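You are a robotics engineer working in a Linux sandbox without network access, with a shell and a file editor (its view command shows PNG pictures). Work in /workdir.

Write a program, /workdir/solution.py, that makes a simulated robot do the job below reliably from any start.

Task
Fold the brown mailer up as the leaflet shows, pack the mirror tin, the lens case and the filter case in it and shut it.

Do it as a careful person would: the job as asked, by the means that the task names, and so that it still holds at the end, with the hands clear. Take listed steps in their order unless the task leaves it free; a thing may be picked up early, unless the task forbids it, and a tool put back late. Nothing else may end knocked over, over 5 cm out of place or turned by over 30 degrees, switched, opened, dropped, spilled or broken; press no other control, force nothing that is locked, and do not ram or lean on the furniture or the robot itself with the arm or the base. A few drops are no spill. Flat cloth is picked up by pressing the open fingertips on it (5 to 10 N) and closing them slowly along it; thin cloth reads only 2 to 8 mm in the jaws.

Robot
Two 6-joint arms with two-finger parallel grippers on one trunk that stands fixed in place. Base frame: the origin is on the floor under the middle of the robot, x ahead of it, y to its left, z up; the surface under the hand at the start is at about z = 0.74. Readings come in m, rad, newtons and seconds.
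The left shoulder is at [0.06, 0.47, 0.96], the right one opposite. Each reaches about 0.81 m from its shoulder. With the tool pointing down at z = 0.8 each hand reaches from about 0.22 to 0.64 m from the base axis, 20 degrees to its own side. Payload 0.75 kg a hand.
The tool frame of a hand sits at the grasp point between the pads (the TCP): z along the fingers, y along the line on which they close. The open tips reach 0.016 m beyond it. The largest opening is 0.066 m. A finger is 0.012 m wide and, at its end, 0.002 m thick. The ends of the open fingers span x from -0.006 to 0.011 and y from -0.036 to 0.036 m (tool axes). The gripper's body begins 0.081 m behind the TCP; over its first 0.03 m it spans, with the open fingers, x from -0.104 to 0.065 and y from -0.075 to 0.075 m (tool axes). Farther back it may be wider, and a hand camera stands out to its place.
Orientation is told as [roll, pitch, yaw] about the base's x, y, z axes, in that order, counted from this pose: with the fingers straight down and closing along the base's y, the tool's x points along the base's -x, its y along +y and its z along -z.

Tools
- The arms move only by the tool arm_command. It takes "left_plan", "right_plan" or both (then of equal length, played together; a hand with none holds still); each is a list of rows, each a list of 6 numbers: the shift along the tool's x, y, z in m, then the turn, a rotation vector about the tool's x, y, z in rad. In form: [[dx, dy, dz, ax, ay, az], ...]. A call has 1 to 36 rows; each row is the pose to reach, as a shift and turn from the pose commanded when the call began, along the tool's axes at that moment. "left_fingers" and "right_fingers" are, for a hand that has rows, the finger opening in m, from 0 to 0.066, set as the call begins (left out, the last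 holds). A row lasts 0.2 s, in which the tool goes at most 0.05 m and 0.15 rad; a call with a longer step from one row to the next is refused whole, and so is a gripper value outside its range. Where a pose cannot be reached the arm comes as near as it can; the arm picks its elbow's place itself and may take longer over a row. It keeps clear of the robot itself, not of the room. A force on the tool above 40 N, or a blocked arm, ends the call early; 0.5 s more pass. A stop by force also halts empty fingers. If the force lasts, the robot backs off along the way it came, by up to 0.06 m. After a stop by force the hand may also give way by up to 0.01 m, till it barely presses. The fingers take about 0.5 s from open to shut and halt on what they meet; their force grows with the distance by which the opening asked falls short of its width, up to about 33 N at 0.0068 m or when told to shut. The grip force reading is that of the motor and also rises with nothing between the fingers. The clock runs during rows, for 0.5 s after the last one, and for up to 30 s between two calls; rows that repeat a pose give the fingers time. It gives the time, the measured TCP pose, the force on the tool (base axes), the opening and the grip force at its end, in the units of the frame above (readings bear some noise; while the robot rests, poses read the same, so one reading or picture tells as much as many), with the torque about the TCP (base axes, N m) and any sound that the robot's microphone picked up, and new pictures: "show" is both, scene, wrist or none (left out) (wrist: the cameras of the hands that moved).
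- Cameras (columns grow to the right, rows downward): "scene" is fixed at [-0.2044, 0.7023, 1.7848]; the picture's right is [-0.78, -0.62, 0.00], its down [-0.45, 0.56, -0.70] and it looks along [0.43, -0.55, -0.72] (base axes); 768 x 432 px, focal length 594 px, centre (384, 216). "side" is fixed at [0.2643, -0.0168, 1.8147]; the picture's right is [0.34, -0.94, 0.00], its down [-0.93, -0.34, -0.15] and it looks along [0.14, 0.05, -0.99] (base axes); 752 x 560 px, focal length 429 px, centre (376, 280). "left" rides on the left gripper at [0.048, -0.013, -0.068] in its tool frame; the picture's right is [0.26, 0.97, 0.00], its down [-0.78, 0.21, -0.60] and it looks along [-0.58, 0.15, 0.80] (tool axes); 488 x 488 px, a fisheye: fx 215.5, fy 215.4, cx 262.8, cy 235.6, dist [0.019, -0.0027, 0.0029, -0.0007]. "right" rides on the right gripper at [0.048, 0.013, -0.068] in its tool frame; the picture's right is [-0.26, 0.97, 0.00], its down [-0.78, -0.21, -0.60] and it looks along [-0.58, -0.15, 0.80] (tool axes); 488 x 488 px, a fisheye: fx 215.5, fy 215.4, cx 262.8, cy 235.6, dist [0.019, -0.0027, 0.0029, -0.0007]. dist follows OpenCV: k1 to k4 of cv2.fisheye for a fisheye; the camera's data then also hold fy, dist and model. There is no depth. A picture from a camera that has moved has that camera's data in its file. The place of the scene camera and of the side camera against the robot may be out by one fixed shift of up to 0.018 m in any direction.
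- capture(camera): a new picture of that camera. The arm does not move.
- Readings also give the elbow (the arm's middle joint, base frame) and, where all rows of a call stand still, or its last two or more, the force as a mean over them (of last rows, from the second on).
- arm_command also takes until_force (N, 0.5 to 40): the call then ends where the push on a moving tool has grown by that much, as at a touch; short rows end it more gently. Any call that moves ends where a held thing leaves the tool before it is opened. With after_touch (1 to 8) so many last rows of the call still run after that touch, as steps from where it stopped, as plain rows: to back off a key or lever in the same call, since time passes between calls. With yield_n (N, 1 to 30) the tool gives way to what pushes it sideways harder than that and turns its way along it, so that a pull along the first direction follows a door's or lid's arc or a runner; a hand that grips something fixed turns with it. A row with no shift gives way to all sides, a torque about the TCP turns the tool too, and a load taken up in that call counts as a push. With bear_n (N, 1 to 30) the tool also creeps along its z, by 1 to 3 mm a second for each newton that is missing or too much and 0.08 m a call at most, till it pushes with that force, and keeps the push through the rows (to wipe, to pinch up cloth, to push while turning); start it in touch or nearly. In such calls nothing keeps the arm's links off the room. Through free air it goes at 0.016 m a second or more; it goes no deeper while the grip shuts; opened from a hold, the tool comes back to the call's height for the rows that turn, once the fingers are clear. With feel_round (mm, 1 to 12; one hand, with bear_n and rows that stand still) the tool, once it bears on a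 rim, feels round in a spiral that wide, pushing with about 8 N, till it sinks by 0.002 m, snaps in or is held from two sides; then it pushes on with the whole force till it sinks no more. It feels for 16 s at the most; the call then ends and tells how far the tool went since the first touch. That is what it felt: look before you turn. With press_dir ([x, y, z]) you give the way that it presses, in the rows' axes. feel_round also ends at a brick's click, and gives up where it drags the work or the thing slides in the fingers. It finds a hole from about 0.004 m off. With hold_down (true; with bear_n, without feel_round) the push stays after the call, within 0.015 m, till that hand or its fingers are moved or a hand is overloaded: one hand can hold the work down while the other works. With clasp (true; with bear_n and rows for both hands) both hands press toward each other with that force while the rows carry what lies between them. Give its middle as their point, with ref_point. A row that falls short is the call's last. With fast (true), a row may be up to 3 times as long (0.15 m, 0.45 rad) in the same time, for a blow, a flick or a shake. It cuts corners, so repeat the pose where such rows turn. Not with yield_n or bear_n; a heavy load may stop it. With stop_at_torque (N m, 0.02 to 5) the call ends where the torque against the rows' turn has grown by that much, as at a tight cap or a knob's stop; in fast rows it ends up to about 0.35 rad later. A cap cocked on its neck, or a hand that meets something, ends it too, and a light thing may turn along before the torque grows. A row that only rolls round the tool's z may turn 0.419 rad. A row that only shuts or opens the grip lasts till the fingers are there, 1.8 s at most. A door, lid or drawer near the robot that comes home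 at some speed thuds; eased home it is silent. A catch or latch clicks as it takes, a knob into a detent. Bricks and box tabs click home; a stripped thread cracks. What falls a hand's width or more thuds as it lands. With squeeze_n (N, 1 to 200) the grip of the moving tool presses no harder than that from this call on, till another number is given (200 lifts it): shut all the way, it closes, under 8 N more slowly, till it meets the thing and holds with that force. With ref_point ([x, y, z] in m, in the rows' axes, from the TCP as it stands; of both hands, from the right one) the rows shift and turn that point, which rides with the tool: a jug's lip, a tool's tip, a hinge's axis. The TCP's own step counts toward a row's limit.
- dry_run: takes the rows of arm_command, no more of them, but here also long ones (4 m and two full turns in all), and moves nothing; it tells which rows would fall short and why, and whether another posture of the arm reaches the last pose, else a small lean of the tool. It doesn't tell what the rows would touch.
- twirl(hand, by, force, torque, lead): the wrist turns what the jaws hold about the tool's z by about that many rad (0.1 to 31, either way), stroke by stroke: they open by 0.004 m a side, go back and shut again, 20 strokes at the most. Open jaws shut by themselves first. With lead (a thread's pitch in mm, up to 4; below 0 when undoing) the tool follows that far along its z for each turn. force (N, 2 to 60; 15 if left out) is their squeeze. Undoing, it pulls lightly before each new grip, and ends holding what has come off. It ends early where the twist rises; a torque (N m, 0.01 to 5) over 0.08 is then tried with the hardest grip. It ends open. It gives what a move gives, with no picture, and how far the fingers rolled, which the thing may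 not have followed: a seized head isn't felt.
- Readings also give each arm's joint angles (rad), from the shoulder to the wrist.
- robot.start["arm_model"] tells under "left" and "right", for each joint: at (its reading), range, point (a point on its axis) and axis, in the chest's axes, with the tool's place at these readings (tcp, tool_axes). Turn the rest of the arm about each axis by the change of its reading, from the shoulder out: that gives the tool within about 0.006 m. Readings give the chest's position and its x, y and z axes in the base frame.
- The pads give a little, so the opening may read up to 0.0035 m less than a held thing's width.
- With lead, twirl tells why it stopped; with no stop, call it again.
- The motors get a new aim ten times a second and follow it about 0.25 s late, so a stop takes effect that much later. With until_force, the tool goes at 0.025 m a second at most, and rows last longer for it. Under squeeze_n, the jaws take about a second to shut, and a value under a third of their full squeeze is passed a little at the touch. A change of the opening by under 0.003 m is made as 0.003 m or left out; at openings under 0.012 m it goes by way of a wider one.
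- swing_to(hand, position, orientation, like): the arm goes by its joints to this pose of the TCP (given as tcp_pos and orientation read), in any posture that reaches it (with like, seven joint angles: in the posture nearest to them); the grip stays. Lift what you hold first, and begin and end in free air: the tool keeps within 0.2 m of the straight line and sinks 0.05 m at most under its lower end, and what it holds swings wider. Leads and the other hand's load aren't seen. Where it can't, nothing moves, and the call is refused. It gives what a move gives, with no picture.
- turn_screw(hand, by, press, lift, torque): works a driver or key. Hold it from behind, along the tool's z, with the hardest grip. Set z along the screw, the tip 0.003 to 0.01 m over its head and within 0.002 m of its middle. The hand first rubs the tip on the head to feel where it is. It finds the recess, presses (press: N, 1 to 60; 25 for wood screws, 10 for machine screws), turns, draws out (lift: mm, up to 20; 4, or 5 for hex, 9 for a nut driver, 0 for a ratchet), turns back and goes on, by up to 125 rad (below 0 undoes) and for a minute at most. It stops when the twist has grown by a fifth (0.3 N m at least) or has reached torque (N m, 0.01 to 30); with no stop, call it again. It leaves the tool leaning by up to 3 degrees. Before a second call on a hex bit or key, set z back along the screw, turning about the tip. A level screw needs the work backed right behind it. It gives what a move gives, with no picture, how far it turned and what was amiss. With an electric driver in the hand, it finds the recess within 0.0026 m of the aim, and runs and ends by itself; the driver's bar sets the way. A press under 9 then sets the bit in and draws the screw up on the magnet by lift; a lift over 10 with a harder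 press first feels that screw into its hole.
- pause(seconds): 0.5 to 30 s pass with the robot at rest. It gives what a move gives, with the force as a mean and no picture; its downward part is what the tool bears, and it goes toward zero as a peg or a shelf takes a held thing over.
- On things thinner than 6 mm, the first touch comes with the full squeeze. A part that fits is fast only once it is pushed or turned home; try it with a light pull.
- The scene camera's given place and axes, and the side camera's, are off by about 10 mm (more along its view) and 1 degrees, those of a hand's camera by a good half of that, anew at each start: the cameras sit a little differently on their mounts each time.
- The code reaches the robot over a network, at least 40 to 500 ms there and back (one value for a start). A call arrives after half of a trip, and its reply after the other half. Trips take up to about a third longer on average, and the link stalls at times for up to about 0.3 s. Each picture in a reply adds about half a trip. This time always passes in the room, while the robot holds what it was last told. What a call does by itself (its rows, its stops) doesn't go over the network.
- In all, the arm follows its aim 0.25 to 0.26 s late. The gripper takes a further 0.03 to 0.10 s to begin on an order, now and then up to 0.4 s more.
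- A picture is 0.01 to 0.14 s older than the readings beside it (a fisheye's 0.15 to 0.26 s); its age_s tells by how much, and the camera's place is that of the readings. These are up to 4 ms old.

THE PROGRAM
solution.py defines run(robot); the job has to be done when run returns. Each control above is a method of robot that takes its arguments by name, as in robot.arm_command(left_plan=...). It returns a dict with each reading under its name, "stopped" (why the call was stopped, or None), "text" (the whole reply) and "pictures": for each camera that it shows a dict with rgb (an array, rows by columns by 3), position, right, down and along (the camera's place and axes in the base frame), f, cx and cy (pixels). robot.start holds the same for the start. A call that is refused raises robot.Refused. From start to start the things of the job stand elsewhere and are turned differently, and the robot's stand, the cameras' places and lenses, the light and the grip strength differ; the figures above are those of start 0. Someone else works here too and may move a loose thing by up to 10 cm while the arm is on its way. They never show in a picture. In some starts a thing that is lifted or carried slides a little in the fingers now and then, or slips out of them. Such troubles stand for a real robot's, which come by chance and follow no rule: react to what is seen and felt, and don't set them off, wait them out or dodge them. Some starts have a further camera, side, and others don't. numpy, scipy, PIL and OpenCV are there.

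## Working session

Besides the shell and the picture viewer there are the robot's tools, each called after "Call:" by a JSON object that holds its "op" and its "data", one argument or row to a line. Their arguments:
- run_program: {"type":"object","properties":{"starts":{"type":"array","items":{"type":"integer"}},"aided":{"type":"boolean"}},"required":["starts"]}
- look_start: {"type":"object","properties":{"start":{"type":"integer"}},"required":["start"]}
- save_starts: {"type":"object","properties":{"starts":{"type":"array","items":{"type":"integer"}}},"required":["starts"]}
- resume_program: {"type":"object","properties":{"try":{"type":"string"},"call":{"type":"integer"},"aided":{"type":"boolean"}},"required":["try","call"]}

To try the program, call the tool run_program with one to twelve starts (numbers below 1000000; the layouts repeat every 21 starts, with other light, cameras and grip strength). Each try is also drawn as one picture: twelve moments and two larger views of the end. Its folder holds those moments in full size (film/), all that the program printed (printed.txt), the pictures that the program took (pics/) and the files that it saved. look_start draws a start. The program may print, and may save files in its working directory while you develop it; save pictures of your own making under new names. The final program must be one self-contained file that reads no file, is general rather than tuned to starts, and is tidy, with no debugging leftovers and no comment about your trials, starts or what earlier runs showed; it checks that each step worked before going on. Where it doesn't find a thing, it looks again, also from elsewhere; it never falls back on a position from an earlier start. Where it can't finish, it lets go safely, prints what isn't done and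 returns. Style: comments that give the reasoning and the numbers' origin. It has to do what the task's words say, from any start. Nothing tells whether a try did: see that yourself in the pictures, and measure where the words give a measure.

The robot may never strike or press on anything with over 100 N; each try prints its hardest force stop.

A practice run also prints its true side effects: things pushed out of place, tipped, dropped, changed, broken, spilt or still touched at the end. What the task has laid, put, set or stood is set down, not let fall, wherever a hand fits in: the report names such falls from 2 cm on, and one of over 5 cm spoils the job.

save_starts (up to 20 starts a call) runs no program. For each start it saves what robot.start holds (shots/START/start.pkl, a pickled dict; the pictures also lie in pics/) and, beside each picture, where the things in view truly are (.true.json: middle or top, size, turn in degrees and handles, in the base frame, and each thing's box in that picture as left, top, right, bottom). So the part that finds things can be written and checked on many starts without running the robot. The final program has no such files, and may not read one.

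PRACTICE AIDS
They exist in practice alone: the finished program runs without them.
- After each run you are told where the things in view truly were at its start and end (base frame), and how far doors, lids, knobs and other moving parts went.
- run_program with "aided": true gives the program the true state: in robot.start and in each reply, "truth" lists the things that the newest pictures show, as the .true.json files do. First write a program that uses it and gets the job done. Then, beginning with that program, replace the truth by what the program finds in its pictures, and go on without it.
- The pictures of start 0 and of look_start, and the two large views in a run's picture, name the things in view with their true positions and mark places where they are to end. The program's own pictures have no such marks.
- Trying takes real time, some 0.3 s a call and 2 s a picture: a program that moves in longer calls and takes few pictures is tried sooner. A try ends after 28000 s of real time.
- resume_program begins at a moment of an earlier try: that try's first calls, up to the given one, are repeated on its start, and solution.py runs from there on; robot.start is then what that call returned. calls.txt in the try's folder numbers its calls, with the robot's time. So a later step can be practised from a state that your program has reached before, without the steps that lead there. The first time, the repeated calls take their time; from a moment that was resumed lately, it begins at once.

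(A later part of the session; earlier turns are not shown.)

```bash
cd /workdir && cat src/h_job.py src/z_dev.py src/z_exp1.py; cat tr.py lib.py
```

```text
# ----------------------------------------------------------------------------------------------------------- the job

# The flat blank lies near the robot so that its lid clears the leaflet. With the back wall up it moves out, to give
# the hands room between the front wall and the robot's stand.
FLAT_SPOT, WORK_SPOT = spot(315., 0.), spot(390., 0.)
WORK_ZONE = 345.        # to either side: the side wall's edge, an open hand beyond it and half a thing

HOME = (170, 0, 135), aim(0, 50)        # each camera looks at the mailer from its side
OVERVIEW = (230, 0, 230), aim(0, 65)
OUTLOOKS = [((480, 0, 260), aim(0, 80)), ((330, 120, 260), aim(-30, 75)), ((330, -60, 260), aim(0, 85, 60))]
# Poses round the blank that turn each joint far enough to tell its offset from the others.
TOUR = [((150, 0, 130), aim(0, 50)), ((150, 0, 100), aim(0, 28)), ((120, 20, 120), aim(0, 45, 90)),
        ((60, 20, 130), aim(0, 85, 90)), ((50, 0, 130), aim(0, 80)), ((60, -10, 130), rot_x(10) @ aim(0, 85, -90))]


class Job:
    def __init__(self, robot):
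        self.rig = Rig(robot)
        self.mailer = None
        self.things = {}            # name: x, y and turn, as last seen on the table
        self.packed = {}            # name: x and y in the mailer
        self.sightings, self.places = [], []
        self.table_views = []

    def sides(self, place=None):
        return [Side(self.rig, hand, place or self.mailer) for hand in HANDS]

    def pictures(self, poses):
        self.rig.move(poses, dict.fromkeys(poses, OPEN), travel=True, hold=2, show='wrist')
        return [View(self.rig.arms[hand], self.rig.last) for hand in poses]

    def pictures_from(self, place, pose):
        return self.pictures({side.hand: side.tip(*pose) for side in self.sides(place)})

    # ---- finding out where things are

    def survey(self):
        views = [View(self.rig.arms[hand], self.rig.last) for hand in HANDS]
        for side in self.sides(WORK_SPOT):
            self.rig.swing(side.hand, side.tip(*OVERVIEW))
        for pose in (OUTLOOKS[0], OVERVIEW):
            views += self.pictures_from(WORK_SPOT, pose)
        self.mailer = find_blank(views)
        self.table_views = views
        self.table_views += self.calibrate()
        for view in self.table_views:
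            view.locate()
        for name in THINGS:
            self.things[name] = find_thing(name, self.table_views)

    def calibrate(self):
        """Each hand in turn looks at the flat blank from all round."""
        views = []
        for hand in HANDS:
            y = min(self.mailer['y'], 20) if hand == 'right' else max(self.mailer['y'], -20)
            side = Side(self.rig, hand, spot(np.clip(self.mailer['x'], 330, 400), y))
            for pose in TOUR:
                views += self.pictures({hand: side.tip(*pose)})
            side.go(side.tip(*OVERVIEW), travel=True)
        arms, number = self.rig.arms, len(self.places)
        mounts = {hand: fit_mount([view for view in views if view.arm.hand == hand]) for hand in HANDS}
        if not self.sightings:
            for hand in HANDS:
                arms[hand].mount = mounts[hand][0]
        self.places.append([self.mailer[key] for key in ('x', 'y', 'yaw')])
        for reaches in ((30, 30, 20, 12, 6, 3), (12, 6, 3, 3)):
            turn, origin, sightings = rot_z(self.mailer['yaw']), A([self.mailer['x'], self.mailer['y'], TABLE]), []
            for view in views:
                view.locate()
                _, ((p, R),), share = fit_mailer([view], self.mailer, {}, (20, 4), reaches)
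                if share > .7:
                    sightings.append((view, number, (turn.T @ (p - origin), turn.T @ R)))
            places, misses = calibrate(arms, mounts, self.sightings + sightings, self.places)
            self.places = places.tolist()
            self.mailer = flat_mailer(*places[-1])
        self.sightings += sightings
        self.misses = misses
        for hand in HANDS:
            arms[hand].goal = self.rig.pose(hand)
        return views

    def look(self, loose=None):
        x, y = pivot(self.mailer)
        views = self.pictures_from(spot(np.clip(x - 35, 315, 430), np.clip(y, -60, 60)), HOME)
        self.views = views

    # ---- clearing the table

    def needed_room(self, plan):
        """The cells that the blank sweeps on its way to its spot, and those where the hands work on it."""
        mask = footprint(self.mailer, plan.cell, plan.points.shape[:2])
        way = pivot(FLAT_SPOT) - pivot(self.mailer)
        for u in (.25, .5, .75, 1):
            mask |= footprint(dict(self.mailer, x=self.mailer['x'] + way[0] * u, y=self.mailer['y'] + way[1] * u),
                              plan.cell, mask.shape)
        mask |= np.linalg.norm(plan.points[..., :2] - pivot(FLAT_SPOT), axis=2) < SWEEP
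        return (cv2.distanceTransform(1 - mask, cv2.DIST_L2, 5) * plan.step < 45) | (abs(plan.points[..., 1]) < WORK_ZONE) | (plan.points[..., 0] < 280)

    def parking_place(self, name, plan, needed):
        """The nearest place on bare table that is not needed and leaves an open hand room."""
        bare = plan.mean(lambda warm, rosy, light: (abs(warm) < .12) & (abs(rosy) < .12) & (abs(light) < .45)) > .5
        x, y = plan.points[..., 0], plan.points[..., 1]
        for other, thing in self.things.items():
            near = np.hypot(x - thing[0], y - thing[1]) < (48 if other == name else 36)
            bare[near] = other == name
        bare |= footprint(self.mailer, plan.cell, bare.shape) > 0
        room = cv2.distanceTransform(cv2.medianBlur(bare.astype(np.uint8), 3), cv2.DIST_L2, 5) * plan.step
        thing = self.things[name]
        cost = np.hypot(x - thing[0], y - thing[1]) + np.hypot(x - 380, abs(y) - 380) + 20 * np.maximum(85 - room, 0)
        cost[needed | (y * thing[1] < 0) | (x < 300) | (x > 540) | (abs(y) > 590)] = np.inf
        return plan.points[np.unravel_index(cost.argmin(), cost.shape)][:2]

    def clear_table(self):
        plan = Plan(self.table_views, 5, 0)
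        needed = self.needed_room(plan)
        for name in THINGS:
            column, row = np.round(plan.cell(self.things[name])).astype(int)
            if needed[row, column]:
                self.park(name, self.parking_place(name, plan, needed))

    def park(self, name, place):
        grip = Grip(name)
        hand = self.pick(grip).hand
        # The thing is left with its length along x, the way in which it is taken for packing.
        side = Side(self.rig, hand, spot(*place))
        side.go(grip.pose(side, 0, 0, 45), travel=True)
        side.go(grip.pose(side, 0, 0, 0), step=12, hold=1)
        side.go(grip.pose(side, 0, 0, 0), OPEN, hold=2)
        side.go(grip.pose(side, 0, 0, 100), step=35)
        self.things[name] = A([*place, 0.])

    def locate(self, name, view):
        return find_thing(name, [view], self.things[name])

    def pick(self, grip):
        name = grip.name
        hand = 'left' if self.things[name][1] > 0 else 'right'
        side = grip.frames(self.rig, hand, self.things[name])[0]
        view, = self.pictures({hand: grip.pose(side, 0, 0, 90)})
        self.things[name] = self.locate(name, view)
        side = grip.frames(self.rig, hand, self.things[name])[0]
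        side.go(grip.pose(side, 0, 0, 50), travel=True)
        side.go(grip.pose(side, 0, 0, 0), step=15, hold=1)
        side.go(grip.pose(side, 0, 0, 0), 0, hold=4, squeeze_n=200)
        side.go(grip.pose(side, 0, 0, 45), hold=1)
        if not grip.holds(side):
            raise Trouble(f'the {name} is not in the fingers')
        return side

    def lay_square(self, goal=FLAT_SPOT, handles=HANDLES):
        """Drags the blank to its spot and turns it there, by up to 50 degrees at a stroke."""
        for _ in range(10):
            away, turn = np.linalg.norm(pivot(goal) - pivot(self.mailer)), wrap(goal['yaw'] - self.mailer['yaw'])
            if away < 12 and abs(turn) < 3:
                return
            turn = 0 if away > 50 and abs(turn) > 20 else turn / np.ceil(abs(turn) / 50 + 1e-6)
            place = about(pivot(goal), self.mailer['yaw'] + turn)
            drag(self.rig, self.mailer, place, handles)
            self.mailer.update(place)
            self.look()
        raise Trouble('the blank does not come to its spot')

    # ---- packing

    def pack_at_end(self, name, end):
        """The fingers need 30 mm beside a thing, so it is set down short of its end and then pushed there."""
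        grip = Grip(name, lean=22)
        side = self.carry_in(grip, end * 24, 16)
        x, R = end * MIRROR[side.hand], grip.R
        # A shut finger's back stands 7 mm off the middle where it meets the thing's top edge.
        path = [(-12, 40), (-12, 9), (73 - grip.width - 7, 9), (-5, 9), (0, 100)]
        side.go(side.tip([x * -12, 16, 40], R), 0, hold=1)
        side.go([side.tip([x * u, 16, z], R) for u, z in path[1:4]], step=8)
        side.go(side.tip([0, 10, 110], R), step=30)

    def carry_in(self, grip, x, y):
        taken = self.pick(grip)
        side = Side(self.rig, taken.hand, self.mailer)
        x *= MIRROR[side.hand]
        side.go([grip.pose(side, 200, -10, 85), grip.pose(side, 120, -10, 85), grip.pose(side, x, y, 85)], travel=True)
        if not grip.holds(side):
            raise Trouble(f'the {grip.name} slipped out')
        side.go([grip.pose(side, x, y, 25), grip.pose(side, x, y, CARD)], step=14, hold=1)
        side.go(grip.pose(side, x, y, CARD), grip.width + 6, hold=2)
        side.go(grip.pose(side, x, y, 35), step=12)
        return side

    def look_inside(self, hand):
        side = Side(self.rig, hand, self.mailer)
        view, = self.pictures({hand: side.tip([0, -20, 130], aim(0, 90, -90))})
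        side.go(side.tip([170, -20, 135], aim(0, 80, -70)), travel=True)
        return view

    def pack(self):
        self.pack_at_end('mirror tin', -1)
        self.look_inside('left')
        self.look()
        self.pack_at_end('lens case', 1)
        self.look_inside('left')
        self.look()
        side = self.carry_in(Grip('filter case', 3, 14), -2, -2)
        side.go(side.tip([0, -16, 110], aim(0, 90, -90)), step=30)
        self.look_inside('right')
        self.look()

    def step(self, step, hand):
        step(Side(self.rig, hand, self.mailer), Side(self.rig, OTHER[hand], self.mailer), self.mailer)
        self.look()
# ---- development only
import pickle, time, traceback, os
np.set_printoptions(precision=2, suppress=True, linewidth=200)
NAMES={'front':'front wall','back':'back wall','lid':'lid','tuck':'tuck flap'}
for _h in HANDS:
    for _a,_b in (('front ear','front ear'),('back ear','back ear'),('wing','lid wing'),('outer','outer wall'),('top','wall top'),('inner','inner wall')): NAMES[f'{_h} {_a}']=f'{_h} {_b}'
SHORT={n:''.join(w[0] for w in n.split()) for n in HINGES}
class Dev:
    T={}; calls=0; n=0; log=[]; fresh=set(); t0=0
def note(*a):
    with open('log.txt','a') as f: print(*a,file=f)
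def absorb(r):
    t=r.get('truth')
    if t is None: return
    for x in (t['things'] if isinstance(t,dict) else t):
        n=x['name'].replace('brown mailer ',''); Dev.T[n]=x; Dev.fresh.add(n)
def true_mailer():
    m=Dev.T['brown mailer']; s=flat_mailer(m['centre'][0]*1e3,m['centre'][1]*1e3,m['yaw'])
    for n,t in NAMES.items():
        if t in Dev.T: s[n]=float(Dev.T[t]['now'])
    return s
def true_thing(name):
    t=Dev.T[name]; return A([t['centre'][0]*1e3,t['centre'][1]*1e3,t['yaw']])
def brief(s,stale=True): return '%.0f %.0f %.0f '%(s['x'],s['y'],s['yaw'])+' '.join('%s%.0f%s'%(SHORT[n],s[n],'?' if stale and NAMES[n] not in Dev.fresh else '') for n in HINGES if abs(s[n])>1.5)
_call=Rig.call
def call(self,name,**k):
    r=_call(self,name,**k); Dev.calls+=1; absorb(r)
    fr=[f for f in traceback.extract_stack() if f.name not in('call','play','move','go','<module>','wrapper','pictures','pictures_from')][-1]
    Dev.log.append(dict(n=Dev.calls,where='%s:%d'%(fr.name,fr.lineno),t=r['time_s'],stopped=r['stopped'],heard=re.findall(r'heard:.*',r['text']),
        **{h:dict(q=self.joints(h),off=self.arms[h].offsets,goal=self.arms[h].goal,push=self.arms[h].push,F=r[h+'_wrist_force'],w=self.opening(h),moved=h+'_plan' in k) for h in HANDS},truth=true_mailer() if 'brown mailer' in Dev.T else None))
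    return r
Rig.call=call
def film(rig):
    for cam in ('scene','side'):
        if cam in rig.robot.start['pictures'] or cam=='side':
            try: absorb(rig.robot.capture(camera=cam)); Dev.calls+=1
            except rig.robot.Refused: pass
def freeze(v): return dict(hand=v.arm.hand,lens=v.lens,q=v.q,opening=v.opening,offsets=v.arm.offsets,mount=v.arm.mount)
def thaw(d,arm=None):
    if arm is None: arm=Arm(d['hand']); arm.offsets,arm.mount=d['offsets'],d['mount']
    h=d['hand']; return View(arm,{'pictures':{h:d['lens']},h+'_joint angles':np.insert(d['q'],2,0),h+'_grip_width':d['opening']/1e3})
def keep(kind,views,**k):
    Dev.n+=1
    pickle.dump(dict(views=[freeze(v) for v in views],T=dict(Dev.T),fresh=set(Dev.fresh),truth=true_mailer() if 'brown mailer' in Dev.T else None,call=Dev.calls,**k),open('%s_%03d.pkl'%(kind,Dev.calls),'wb'))
def checkpoint(job):
    pickle.dump(dict(arms={h:a.__dict__ for h,a in job.rig.arms.items()},job={k:v for k,v in job.__dict__.items() if k not in('rig','sightings','table_views','views')},T=Dev.T,calls=Dev.calls),open('state_%03d.pkl'%Dev.calls,'wb'))
    pickle.dump(Dev.log,open('trace.pkl','wb'))
def restore(job,path):
    d=pickle.load(open(path,'rb'))
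    for h in HANDS: job.rig.arms[h].__dict__.update(d['arms'][h])
    job.__dict__.update(d['job']); Dev.T=d['T']; Dev.calls=d['calls']
_look=Job.look
def look(self,*a,**k):
    Dev.fresh=set(); _look(self,*a,**k); belief=dict(self.mailer); film(self.rig); t=true_mailer()
    m=dict(t,**{k:belief[k] for k in('x','y','yaw')})
    if t['back']<5 and t['right wing']<5: m=find_blank(self.views) or m
    elif getattr(self,'err',None) is not None: m.update({k:t[k]+e for k,e in zip(('x','y','yaw'),self.err)})
    m,_,share=fit_mailer(self.views,m,dict(x=15,y=15,yaw=6,**{n:2 for n in ('back','front','lid','tuck')}),(1.5,.4),(12,8,5,3,3))
    self.mailer=dict(t,**{k:m[k] for k in('x','y','yaw')}); self.err=A([wrap(m[k]-t[k]) for k in('x','y','yaw')])
    keep('look',self.views,belief=belief,fit=self.mailer,step=getattr(self,'tag','')); checkpoint(self)
    note(Dev.calls,'%.0fs'%self.rig.last['time_s'],getattr(self,'tag',''),brief(t,False),'|',self.err.round(1),'%.2f'%share)
Job.look=look
def locate(self,name,view):
    r=find_thing(name,[view],self.things[name]); t=true_thing(name); keep('hover',[view],name=name,near=self.things[name])
    note('hover',name,None if r is None else (r-t).round(),'%.2f'%find_thing.score,'moved',(t-self.things[name])[:2].round()); return r
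Job.locate=locate
_inside=Job.look_inside
def look_inside(self,hand):
    v=_inside(self,hand); keep('inside',[v]); m=true_mailer()
    note('inside',[(n[:4],*(rot_z(-m['yaw'])@(A(Dev.T[n]['centre'])*1e3-[m['x'],m['y'],740])).round().tolist(),round(wrap(Dev.T[n]['yaw']-m['yaw']))) for n in THINGS]); return v
Job.look_inside=look_inside
def until(job,step,hands,done,tries=2):
    for i in range(tries):
        if done(job.mailer): return
        job.tag=step.__name__+' '+hands[i%len(hands)]; job.step(step,hands[i%len(hands)])
    if not done(job.mailer): raise Trouble('failed '+job.tag)
def run(robot):
    job=Job(robot); absorb(robot.start)
    try:
        if RESUME: restore(job,RESUME)
        else:
            job.survey(); film(job.rig); m=true_mailer(); keep('survey',job.table_views)
            note('survey',A([wrap(job.mailer[k]-m[k]) for k in('x','y','yaw')]).round(1),'%.1f %.1f'%(np.median(job.misses),job.misses.max()),[None if job.things[n] is None else (job.things[n]-true_thing(n))[:2].round() for n in THINGS])
            pass
            job.clear_table(); job.tag='drag'; job.look(); job.lay_square()
            V=job.calibrate(); keep('tour',V); m=true_mailer(); note('tour',A([wrap(job.mailer[k]-m[k]) for k in('x','y','yaw')]).round(1),'%.1f %.1f'%(np.median(job.misses),job.misses.max()),*[np.degrees(job.rig.arms[h].offsets).round(1) for h in HANDS]); job.look()
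        until(job,crease_wing,['right'],lambda m:m['right wing']>=7 or m['back']>10)
        until(job,lift_back,['right'],lambda m:m['back']>=30)
        until(job,fold_back,['right'],lambda m:m['back']>=72)
        def shift():
            if abs(job.mailer['left outer'])+abs(job.mailer['right outer'])<10: job.tag='shift'; job.lay_square(WORK_SPOT,[(125,0),(-125,0)])
        shift()
        until(job,crease_front,['right','left'],lambda m:m['front']>=7)
        until(job,lift_front,['right','left'],lambda m:m['front']>=28)
        until(job,fold_front,['right','left'],lambda m:m['front']>=72)
        shift()
        for h in ('right','left'): until(job,fold_ears,[h],lambda m:min(m[h+' front ear'],m[h+' back ear'])>=EAR_DONE)
        for h in ('right','left'):
            until(job,crease_side,[h],lambda m:m[h+' inner']>=8 or m[h+' outer']>25)
            until(job,roll_side,[h],lambda m:m[h+' outer']>=86 and m[h+' top']+m[h+' inner']>172)
        if not job.packed: job.tag='pack'; job.pack(); job.packed=dict(all=1); checkpoint(job)
        for h in ('right','left'): until(job,fold_wing,[h],lambda m:m[h+' wing']>=86)
        until(job,fold_tuck,['left'],lambda m:m['tuck']>=40)
        until(job,shut_lid,['left'],lambda m:m['lid']>=85,1)
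        print('done',job.rig.last['time_s'])
    except Trouble as t:
        print('TROUBLE',t,Dev.log[-1]['where'],Dev.calls,re.findall('.*out of reach.*',job.rig.last['text'])); film(job.rig); note('end',brief(true_mailer()))
    finally: pickle.dump(Dev.log,open('trace.pkl','wb'))
exec(open('lib.py').read())
run,a,b=sys.argv[1],int(sys.argv[2]),int(sys.argv[3]); L=pickle.load(open(f'runs/{run}/trace.pkl','rb')); keys=sys.argv[4].split(',') if len(sys.argv)>4 else None
for e in L:
    if a<=e['n']<=b:
        t=e['truth']; out='%d %s '%(e['n'],e['where'])
        for h in HANDS:
            d=e[h]
            if d['moved'] and d['goal'] is not None:
                S=Side(None,h,t or spot(390,0)); p,R=forward(h,d['q']+d['off'])
                out+='%s lag%s F%s w%.0f q5:%.0f '%(h[0],(S.axes.T@(p-d['goal'][0])).round().astype(int).tolist(),(S.axes.T@d['F']).round().astype(int).tolist(),d['w'],np.degrees(d['q'][4]))
        if t: out+='| %.0f %.0f %.0f '%(t['x'],t['y'],t['yaw'])+' '.join('%s%.0f'%(SHORT[n],t[n]) for n in HINGES if (SHORT[n] in keys if keys else abs(t[n])>1.5))
        print(out.replace(', ',','),e['stopped'] or '',*e['heard'])
import sys,os,pickle,json,glob,time
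for _f in sorted(glob.glob('/workdir/src/[a-y]_*.py')): exec(open(_f).read())
from PIL import Image
np.set_printoptions(precision=2, suppress=True, linewidth=200)
def start_views(s):
    d=pickle.load(open(f'shots/{s}/start.pkl','rb')); return [View(Arm(h),d) for h in HANDS]
def start_truth(s):
    T={}
    for f in glob.glob(f'shots/{s}/pics/*.true.json'):
        for t in json.load(open(f))['things']: T[t['name']]=t
    return T
def tile(ims,cols,name,sc=1):
    ims=[np.dstack([i]*3) if i.ndim==2 else i for i in ims]; ims=[cv2.resize(np.clip(i,0,255).astype(np.uint8),None,fx=sc,fy=sc,interpolation=cv2.INTER_AREA if sc<1 else cv2.INTER_CUBIC) for i in ims]
    h=max(i.shape[0] for i in ims);w=max(i.shape[1] for i in ims); W=np.zeros((h*((len(ims)+cols-1)//cols),w*cols,3),np.uint8)
    for k,i in enumerate(ims): W[k//cols*h:k//cols*h+i.shape[0],k%cols*w:k%cols*w+i.shape[1]]=i
    Image.fromarray(W).save(f'v/{name}.png')
def fake_view(hand,pose):
    v=start_views(16)[HANDS.index(hand)]; v.q=inverse(hand,*pose[:2]); v.locate(); return v
def finger_mask(hand):
    f=f'v/mask_{hand}.npy'
    if not os.path.exists(f): np.save(f,np.mean([start_views(s)[HANDS.index(hand)].maps[...,2]<DARK for s in range(20)],0))
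    return np.load(f)
def draw(v,state,im,pose=None,col=(0,255,0),sc=1):
    pose=pose or v.pose; fr=placed(state); P=rim_points(fr,slice(None)); d=np.linalg.norm(P-pose[0],axis=1); vis=cast(fr,pose[0],unit(P-pose[0]))>d-2
    for u in v.project(P[vis],pose): cv2.circle(im,tuple(np.round((u+.5)*sc*16-8).astype(int)),6,col,-1,cv2.LINE_AA,4)
    return im
def folded(n,x=390,y=0):
    s=flat_mailer(x,y,-90)
    if n>=1: s['back']=85
    if n>=2: s['front']=85
    for h in HANDS:
        if n>=3: s[h+' front ear']=s[h+' back ear']=89
        if n>=4: s[h+' outer']=s[h+' top']=s[h+' inner']=s['back']=s['front']=90
        if n>=5: s[h+' wing']=93; s['tuck']=50
    if n>=6: s['lid']=s['tuck']=90
    return s
exec(open('/workdir/src/z_dev.py').read().replace('Rig.call=call',''))
def load(path):
    d=pickle.load(open(path,'rb')); arms={}
    for x in d['views']:
        a=arms.setdefault(x['hand'],Arm(x['hand'])); a.offsets,a.mount=x['offsets'],x['mount']
    d['V']=[thaw(x,arms[x['hand']]) for x in d['views']]; return d
def plan_image(V,step=3,h=0):
    p=Plan(V,step,h); L=A([sample(v.rgb,v.project(p.points)) for v in V]); return ((L*p.weights[...,None]).sum(0)/(p.weights.sum(0)[...,None]+1e-12))[::-1,::-1],p
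```

```bash
cd /workdir && for s in 0 3 11 15; do echo == $s; cat runs/054_start$s/log.txt; done
```

```text
== 0
survey [-0.9 -8.8 -0.8] 1.9 2.8 [array([ 7., -8.]), array([ -5., -10.]), array([ 4., -9.])]
hover lens case [  7. -12.  88.] 0.52 moved [-7.  8.]
32 84s drag 479 -33 115  | [ -0.3 -10.2  -0.9] 1.01
37 95s drag 396 15 115  | [ 1.  -7.6 -0.9] 0.99
42 106s drag 374 37 149  | [ 1.4 -7.8 -0.3] 1.00
47 117s drag 349 42 -178  | [ 0.3 -7.1 -0.8] 0.97
52 128s drag 329 38 -139  | [ 0.1 -7.2 -0.7] 0.99
57 140s drag 322 13 -97  | [ 0.7 -7.  -0.7] 1.00
62 150s drag 318 8 -91  | [ 0.6 -7.5 -0.7] 0.99
tour [ 0.2 -7.5 -0.6] 1.7 2.8 [-0.6  0.3 -1.   4.2 -0.4  1.9] [ 1.4  0.6 -0.2 -7.5  1.6 -3.6]
79 199s drag 318 8 -91  | [ 0.5 -7.6 -0.7] 1.00
89 224s crease_wing right 318 8 -91 rw18 | [ 0.6 -7.9 -0.7] 0.99
101 254s lift_back right 319 8 -91 b39 rw19 | [ 0.5 -7.9 -0.5] 0.96
113 295s fold_back right 318 7 -91 b84 l14 rw19 | [ 1.  -7.1 -0.7] 0.98
118 304s shift 386 8 -90 b84 l14 rw19 | [ 0.4 -8.9 -0.1] 0.99
128 324s crease_front right 389 10 -89 f12 b75 l13 rw19 | [ 0.8 -8.7 -0.4] 0.99
138 344s lift_front right 391 10 -88 f44 b75 l13 rw19 | [-0.5 -8.2 -0.4] 1.00
149 381s fold_front right 395 11 -87 f91 b75 l13 lfe-24 rfe-24 rw19 | [ 1. -8. -0.] 0.96
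171 424s fold_ears right 395 10 -87 f83 b74 l11 lfe-24 rfe96 rbe96 rw19 | [ 0.6 -8.1 -0.9] 0.97
193 468s fold_ears left 395 11 -86 f82 b78 l10 lfe97 lbe96 rfe96 rbe96 rw14 | [ 0.9 -8.9 -0.4] 0.99
207 497s crease_side right 396 13 -86 f90 b77 l10 lfe97 lbe96 rfe96 rbe96 rw14 rt2 | [ 0.3 -8.9  0. ] 0.95
221 526s crease_side right 398 13 -85 f90 b77 l10 lfe97 lbe96 rfe96 rbe96 rw14 rt10 ri4 | [ 1.  -8.1 -0.1] 0.95
end 398 13 -85 f90? b77? l10? lfe97 lbe96 rfe96 rbe96 rw14 rt10 ri4
== 3
survey [-0.1  9.1  0.8] 1.2 1.6 [array([-6.,  7.]), array([6., 5.]), array([-2.,  5.])]
hover filter case [ 8.  9. -1.] 0.64 moved [-6. -5.]
32 86s drag 482 209 110  | [-0.3  9.3  0.9] 0.99
37 103s drag 390 15 110  | [3.2 7.1 0.8] 0.98
42 115s drag 380 24 143  | [2.7 7.1 1. ] 0.98
47 127s drag 364 34 177  | [2.1 5.9 1. ] 0.99
52 138s drag 348 35 -148  | [4.1 6.5 0.9] 0.98
57 150s drag 322 15 -122  | [3.6 5.8 0.6] 0.97
62 161s drag 322 -1 -97  | [4.1 6.6 1.2] 0.99
67 171s drag 316 -4 -93  | [3.6 6.1 0.6] 1.00
tour [3.  6.5 0.7] 1.2 2.1 [-1.3 -0.2  0.2  0.4  1.3 -1.4] [ 0.4 -0.  -0.3  2.  -2.6 -0.7]
84 223s drag 316 -4 -93  | [2.8 6.3 0.6] 1.00
94 249s crease_wing right 316 -4 -93 rw15 | [3.3 6.4 0.7] 1.00
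106 280s lift_back right 316 -5 -93 b40 rw17 | [3.5 7.2 0.7] 0.91
118 323s fold_back right 316 -4 -93 b85 l10 rw17 | [2.5 6.5 0.6] 0.98
123 332s shift 384 -7 -91 b85 l10 rw17 | [3.2 7.8 1.1] 0.98
133 353s crease_front right 387 -6 -91 f12 b78 l9 rw17 | [2.7 7.9 1.1] 0.98
143 375s lift_front right 390 -5 -88 f42 b78 l9 rw17 | [2.5 7.5 0.6] 0.98
154 412s fold_front right 396 -4 -87 f90 b78 l9 lfe-20 rfe-20 rw17 | [2.8 7.4 0.8] 0.92
159 422s shift 390 -8 -90 f90 b78 l9 lfe-20 rfe-20 rw17 | [2.3 7.9 0.7] 0.92
181 466s fold_ears right 386 -10 -91 f83 b73 l7 lfe-19 rfe97 rbe96 rw17 | [3.2 7.8 0.7] 0.94
203 511s fold_ears left 385 -7 -90 f82 b76 l6 lfe97 lbe96 rfe97 rbe96 rw15 | [2.6 7.9 0.8] 0.96
217 541s crease_side right 385 -6 -90 f90 b75 l6 lfe97 lbe96 rfe96 rbe96 rw15 rt6 ri8 | [2.6 8.1 0.8] 0.96
249 610s roll_side right 350 -85 -95 f83 b73 l6 lfe96 lbe96 rfe90 rbe87 rw15 ro51 rt32 ri72 | [16.2  9.7  0.8] 0.07
end 372 -54 -100 f90 b79 l6? lfe96 lbe96 rfe92 rbe91 rw15 ro77 rt32 ri72
== 11
survey [ 6.3  3.8 -0.5] 0.9 2.0 [array([7., 4.]), array([6., 6.]), array([4., 4.])]
hover lens case [  7.   4. 179.] 0.81 moved [-7. -4.]
hover filter case [  8.   4. 178.] 0.74 moved [-6. -6.]
41 101s drag 241 65 -104  | [ 6.5  4.3 -0.5] 0.99
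46 111s drag 304 1 -91  | [ 6.4  2.9 -0.2] 1.00
tour [ 6.1  3.  -0.2] 1.0 2.3 [ 1.   0.4 -0.3 -4.2 -1.3  0.7] [-1.  -0.3 -0.1  3.6 -1.4 -0.2]
63 156s drag 304 1 -91  | [ 6.1  3.1 -0.2] 1.00
73 180s crease_wing right 305 0 -91 rw15 | [ 5.4  3.8 -0.1] 1.00
85 208s lift_back right 306 0 -90 b39 rw16 | [ 6.   4.  -0.5] 0.90
97 247s fold_back right 307 -1 -90 b88 l6 lbe-11 rbe-11 rw16 | [ 5.1  4.  -0.4] 1.00
102 255s shift 379 -3 -89 b88 l6 lbe-11 rbe-11 rw16 | [ 4.6  4.4 -0.7] 0.99
112 272s crease_front right 381 -2 -89 f13 b80 l6 lbe-11 rbe-11 rw16 | [ 5.   3.8 -0.5] 0.99
122 292s lift_front right 384 -2 -88 f43 b80 l6 lbe-11 rbe-11 rw16 | [ 4.4  3.7 -0.2] 0.99
133 326s fold_front right 390 -1 -86 f92 b80 l6 lfe-26 lbe-10 rfe-26 rbe-10 rw16 | [ 5.3  3.3 -0.4] 0.94
138 334s shift 385 -3 -89 f92 b80 l6 lfe-26 lbe-10 rfe-26 rbe-10 rw16 | [5.7 3.9 0.2] 0.95
160 374s fold_ears right 386 -4 -90 f81 b80 l4 lfe-26 lbe-10 rfe96 rbe96 rw16 | [5.3 3.9 0.2] 0.96
182 414s fold_ears left 387 -5 -89 f82 b78 l4 lfe97 lbe96 rfe96 rbe96 rw16 | [ 5.1  4.2 -0.1] 0.99
196 441s crease_side right 389 -4 -88 f90 b78 l4 lfe97 lbe96 rfe96 rbe96 rw16 rt8 ri7 | [ 5.1  3.5 -0.6] 0.98
210 467s crease_side right 390 -3 -88 f90 b78 l4 lfe97 lbe96 rfe96 rbe96 rw16 rt9 ri7 | [5.4 3.9 0.2] 0.99
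end 390 -3 -88 f90? b78? l4? lfe97 lbe96 rfe96 rbe96 rw16 rt9 ri7
== 15
survey [-2.7 -0.7  0.2] 1.3 1.7 [array([-5.,  0.]), array([-1.,  2.]), array([-4., -1.])]
hover filter case [ -3.   0. 180.] 0.74 moved [ 1. -2.]
32 88s drag 404 127 158  | [-3.  -0.5  0.1] 0.99
37 99s drag 371 40 158  | [-4.1 -0.9  0.6] 0.99
42 110s drag 360 39 -172  | [-4.4 -1.3  0.1] 0.97
47 122s drag 340 33 -137  | [-2.9 -1.1 -0.1] 0.97
52 133s drag 332 9 -100  | [-3.3 -0.9 -0. ] 0.98
57 143s drag 326 1 -94  | [-3.2 -0.5  0.5] 1.00
62 152s drag 321 0 -92  | [-3.3 -0.4  0.3] 1.00
tour [-2.9  0.2  0.5] 1.2 2.0 [-1.4 -0.2  0.1  3.8  1.5 -2.4] [-0.  -0.4  0.5  0.6  0.2 -1.3]
79 202s drag 321 0 -92  | [-3.6  0.3  0.4] 0.99
89 227s crease_wing right 321 0 -92 rw14 | [-3.1 -0.1  0.4] 0.99
101 257s lift_back right 322 -1 -92 b40 rw16 | [-2.5  0.1  0.6] 0.86
113 298s fold_back right 323 -2 -92 b83 l16 rw16 | [-3.3  0.   0.3] 0.96
118 308s shift 388 -1 -90 b83 l16 rw16 | [-3.2  0.3 -0.3] 0.96
128 327s crease_front right 392 1 -91 f5 b74 l15 rw16 | [-3.9 -0.2  0.5] 0.97
end 391 1 -91 f5 b74 l15 rw16
```

```bash
cd /workdir && python3 tr.py 054_start3 225 262 f,b,ro,rt,ri,rfe,rbe; python3 tr.py 054_start15 108 135 f,b
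```

```text
225 roll_side:1045 r lag[-1,-3,0] F[6,-3,2] w0 q5:36 | 384 -1 -89 f90 b75 rfe96 rbe96 ro89 rt16 ri18 
226 roll_side:1048 r lag[-3,3,3] F[-1,2,1] w0 q5:44 | 384 -1 -89 f90 b75 rfe96 rbe96 ro42 rt8 ri10 
227 roll_side:1053 r lag[-1,2,0] F[1,-4,2] w40 q5:46 | 383 -1 -89 f90 b75 rfe96 rbe96 ro42 rt8 ri10 
228 roll_side:1054 r lag[-2,0,0] F[5,-3,0] w40 q5:32 | 383 -1 -89 f89 b75 rfe96 rbe96 ro91 rt9 ri10 
229 roll_side:1055 r lag[-2,0,2] F[1,-2,6] w40 q5:44 | 383 -1 -89 f89 b75 rfe96 rbe90 ro88 rt65 ri70 
230 roll_side:1060 r lag[-1,0,2] F[3,-4,4] w36 q5:44 | 383 -1 -89 f89 b75 rfe96 rbe89 ro88 rt61 ri84 
231 roll_side:1060 r lag[-3,0,2] F[-2,0,5] w34 q5:43 | 383 -1 -89 f89 b75 rfe93 rbe89 ro89 rt58 ri97 
232 roll_side:1060 r lag[-4,0,3] F[-2,0,5] w34 q5:42 | 383 -1 -89 f89 b76 rfe92 rbe89 ro89 rt55 ri105 
233 roll_side:1061 r lag[-4,-3,1] F[-7,1,0] w10 q5:40 | 381 -2 -90 f89 b76 rfe90 rbe90 ro90 rt54 ri122 
234 leave_front:1015 l lag[-3,1,0] F[4,-3,3] w2 q5:27 | 385 -6 -90 f89 b76 rfe90 rbe90 ro90 rt55 ri122 
235 leave_front:1016 l lag[-1,-1,0] F[-3,4,-3] w31 q5:26 | 386 -7 -90 f89 b77 rfe90 rbe90 ro90 rt55 ri122 
236 leave_front:1017 l lag[-1,-4,-1] F[-2,3,-2] w31 q5:32 | 385 -6 -90 f89 b78 rfe90 rbe90 ro90 rt56 ri122 
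237 roll_side:1068 r lag[-1,0,2] F[5,-3,2] w22 q5:41 | 383 -8 -90 f89 b78 rfe90 rbe90 ro90 rt46 ri119 
238 roll_side:1069 r lag[-2,-1,-1] F[-2,1,-3] w19 q5:45 | 382 -9 -90 f88 b78 rfe90 rbe90 ro90 rt47 ri120 
239 roll_side:1070 r lag[0,-1,-2] F[-2,1,-1] w8 q5:45 | 384 -7 -91 f88 b78 rfe90 rbe90 ro90 rt57 ri122 
240 roll_side:1073 r lag[2,-3,-5] F[5,-3,2] w8 q5:55 | 381 -11 -91 f88 b79 rfe90 rbe90 ro90 rt58 ri121 
241 roll_side:1073 r lag[2,-2,-4] F[6,-3,3] w9 q5:63 | 382 -12 -90 f88 b79 rfe90 rbe90 ro90 rt60 ri120 
242 roll_side:1073 r lag[-1,2,2] F[8,-2,10] w10 q5:70 | 384 -9 -89 f88 b79 rfe90 rbe90 ro90 rt60 ri119 
243 roll_side:1073 r lag[-1,3,4] F[7,-2,10] w15 q5:78 | 384 -8 -89 f86 b80 rfe90 rbe90 ro90 rt61 ri118 
244 roll_side:1073 r lag[0,2,3] F[9,-3,10] w20 q5:85 | 384 -7 -90 f85 b80 rfe90 rbe90 ro90 rt62 ri118 
245 roll_side:1076 r lag[1,-2,-6] F[1,0,0] w34 q5:85 | 380 -9 -90 f84 b80 rfe90 rbe90 ro90 rt52 ri118 
246 roll_side:1077 r lag[-2,1,0] F[-5,3,-2] w34 q5:44 | 338 -103 -84 f83 b80 rfe90 rbe89 ro86 rt41 ri97 
247 look:1243 l lag[-1,0,1] F[1,-3,1] w66 q5:44 r lag[-3,0,1] F[0,0,2] w66 q5:47 | 350 -85 -95 f83 b73 rfe90 rbe87 ro51 rt32 ri72 
250 grip_front:1007 l lag[4,0,-2] F[3,-3,1] w30 q5:31 | 350 -85 -95 f83 b73 rfe90 rbe87 ro51 rt32 ri72 
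251 grip_front:1008 l lag[-3,2,1] F[4,-3,2] w30 q5:30 | 356 -85 -96 f83 b78 rfe90 rbe87 ro51 rt32 ri72 
252 grip_front:1009 l lag[-2,1,1] F[3,-3,1] w0 q5:31 | 356 -85 -96 f83 b78 rfe90 rbe87 ro51 rt32 ri72 
253 grip_front:1010 l lag[6,-4,-6] F[0,1,0] w0 q5:32 | 356 -85 -96 f83 b78 rfe90 rbe87 ro51 rt32 ri72 
254 roll_side:1050 r lag[-2,1,0] F[-1,5,-2] w0 q5:52 | 356 -85 -96 f83 b78 rfe90 rbe87 ro51 rt32 ri72 
255 roll_side:1051 r lag[0,2,-2] F[3,-4,2] w0 q5:47 | 356 -85 -96 f83 b78 rfe90 rbe87 ro51 rt32 ri72 
256 roll_side:1053 r lag[-1,1,0] F[2,-2,3] w40 q5:49 | 356 -85 -96 f83 b78 rfe90 rbe87 ro51 rt32 ri72 
257 roll_side:1054 r lag[1,1,-1] F[7,-1,2] w40 q5:26 | 362 -66 -100 f84 b78 rfe90 rbe87 ro69 rt32 ri72 
258 roll_side:1055 r lag[7,12,25] F[-1,1,3] w40 q5:39 | 372 -54 -100 f90 b79 rfe92 rbe91 ro85 rt32 ri72 stopped in row 9 (right hand): the force on the tool passed its limit at 40 N (the readings are from after the stop); the commanded pose is now the measured one
108 fold_back:904 r lag[0,1,0] F[0,0,-3] w66 q5:74 | 323 -2 -92 f0 b83 
109 fold_back:905 r lag[-1,1,-2] F[0,2,-4] w66 q5:81 | 323 -2 -92 f0 b83 
110 holding_flat:831 l lag[-1,1,-3] F[-2,3,-4] w66 q5:28 | 323 -2 -92 f0 b83 
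111 look:1243 l lag[0,0,-1] F[-4,4,-2] w66 q5:37 r lag[1,0,-2] F[-3,3,-3] w66 q5:39 | 323 -2 -92 f0 b83 
114 drag:780 l lag[0,0,1] F[3,-3,1] w0 q5:28 r lag[0,0,1] F[2,-2,3] w0 q5:29 | 323 -2 -92 f0 b83 
115 drag:781 l lag[0,-1,-2] F[0,-1,-4] w0 q5:35 r lag[0,1,-1] F[0,0,-3] w0 q5:36 | 388 -1 -91 f0 b83 
116 look:1243 l lag[-1,-1,-1] F[-3,4,-3] w66 q5:43 r lag[-1,-1,-1] F[-2,3,-2] w66 q5:45 | 388 -1 -90 f0 b83 
119 crease_front:913 r lag[-1,1,0] F[6,-3,0] w66 q5:68 | 388 -1 -90 f0 b81 
120 crease_front:914 r lag[1,1,0] F[-1,0,2] w66 q5:56 | 388 -1 -90 f0 b81 
121 crease_front:915 r lag[1,0,0] F[2,1,29] w66 q5:56 | 389 0 -90 f0 b81 
122 crease_front:916 r lag[1,2,0] F[5,-2,26] w61 q5:56 | 387 0 -91 f0 b80 
123 crease_front:918 r lag[1,0,-1] F[3,-2,19] w52 q5:92 | 388 0 -90 f4 b74 
124 crease_front:919 r lag[1,0,0] F[-6,4,6] w53 q5:67 | 388 0 -90 f4 b74 
125 crease_front:920 r lag[0,-1,-1] F[0,-1,-3] w66 q5:75 | 392 1 -91 f5 b74 
126 look:1243 l lag[-1,1,-1] F[-1,5,-1] w66 q5:43 r lag[0,0,-1] F[-2,5,-2] w66 q5:44 | 392 1 -91 f5 b74 
129 crease_front:913 l lag[2,-1,-1] F[6,-4,0] w66 q5:66 | 392 1 -91 f5 b74 
130 crease_front:914 l lag[1,0,0] F[-2,1,1] w66 q5:56 | 392 1 -91 f5 b74 
131 crease_front:915 l lag[0,-1,0] F[-3,1,28] w66 q5:54 | 392 1 -91 f5 b74 
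132 crease_front:916 l lag[0,0,0] F[0,0,4] w62 q5:54 | 391 1 -91 f5 b74 stopped in row 2 (left hand): the force on the tool passed its limit at 40 N (the readings are from after the stop); the commanded pose is now the measured one
```

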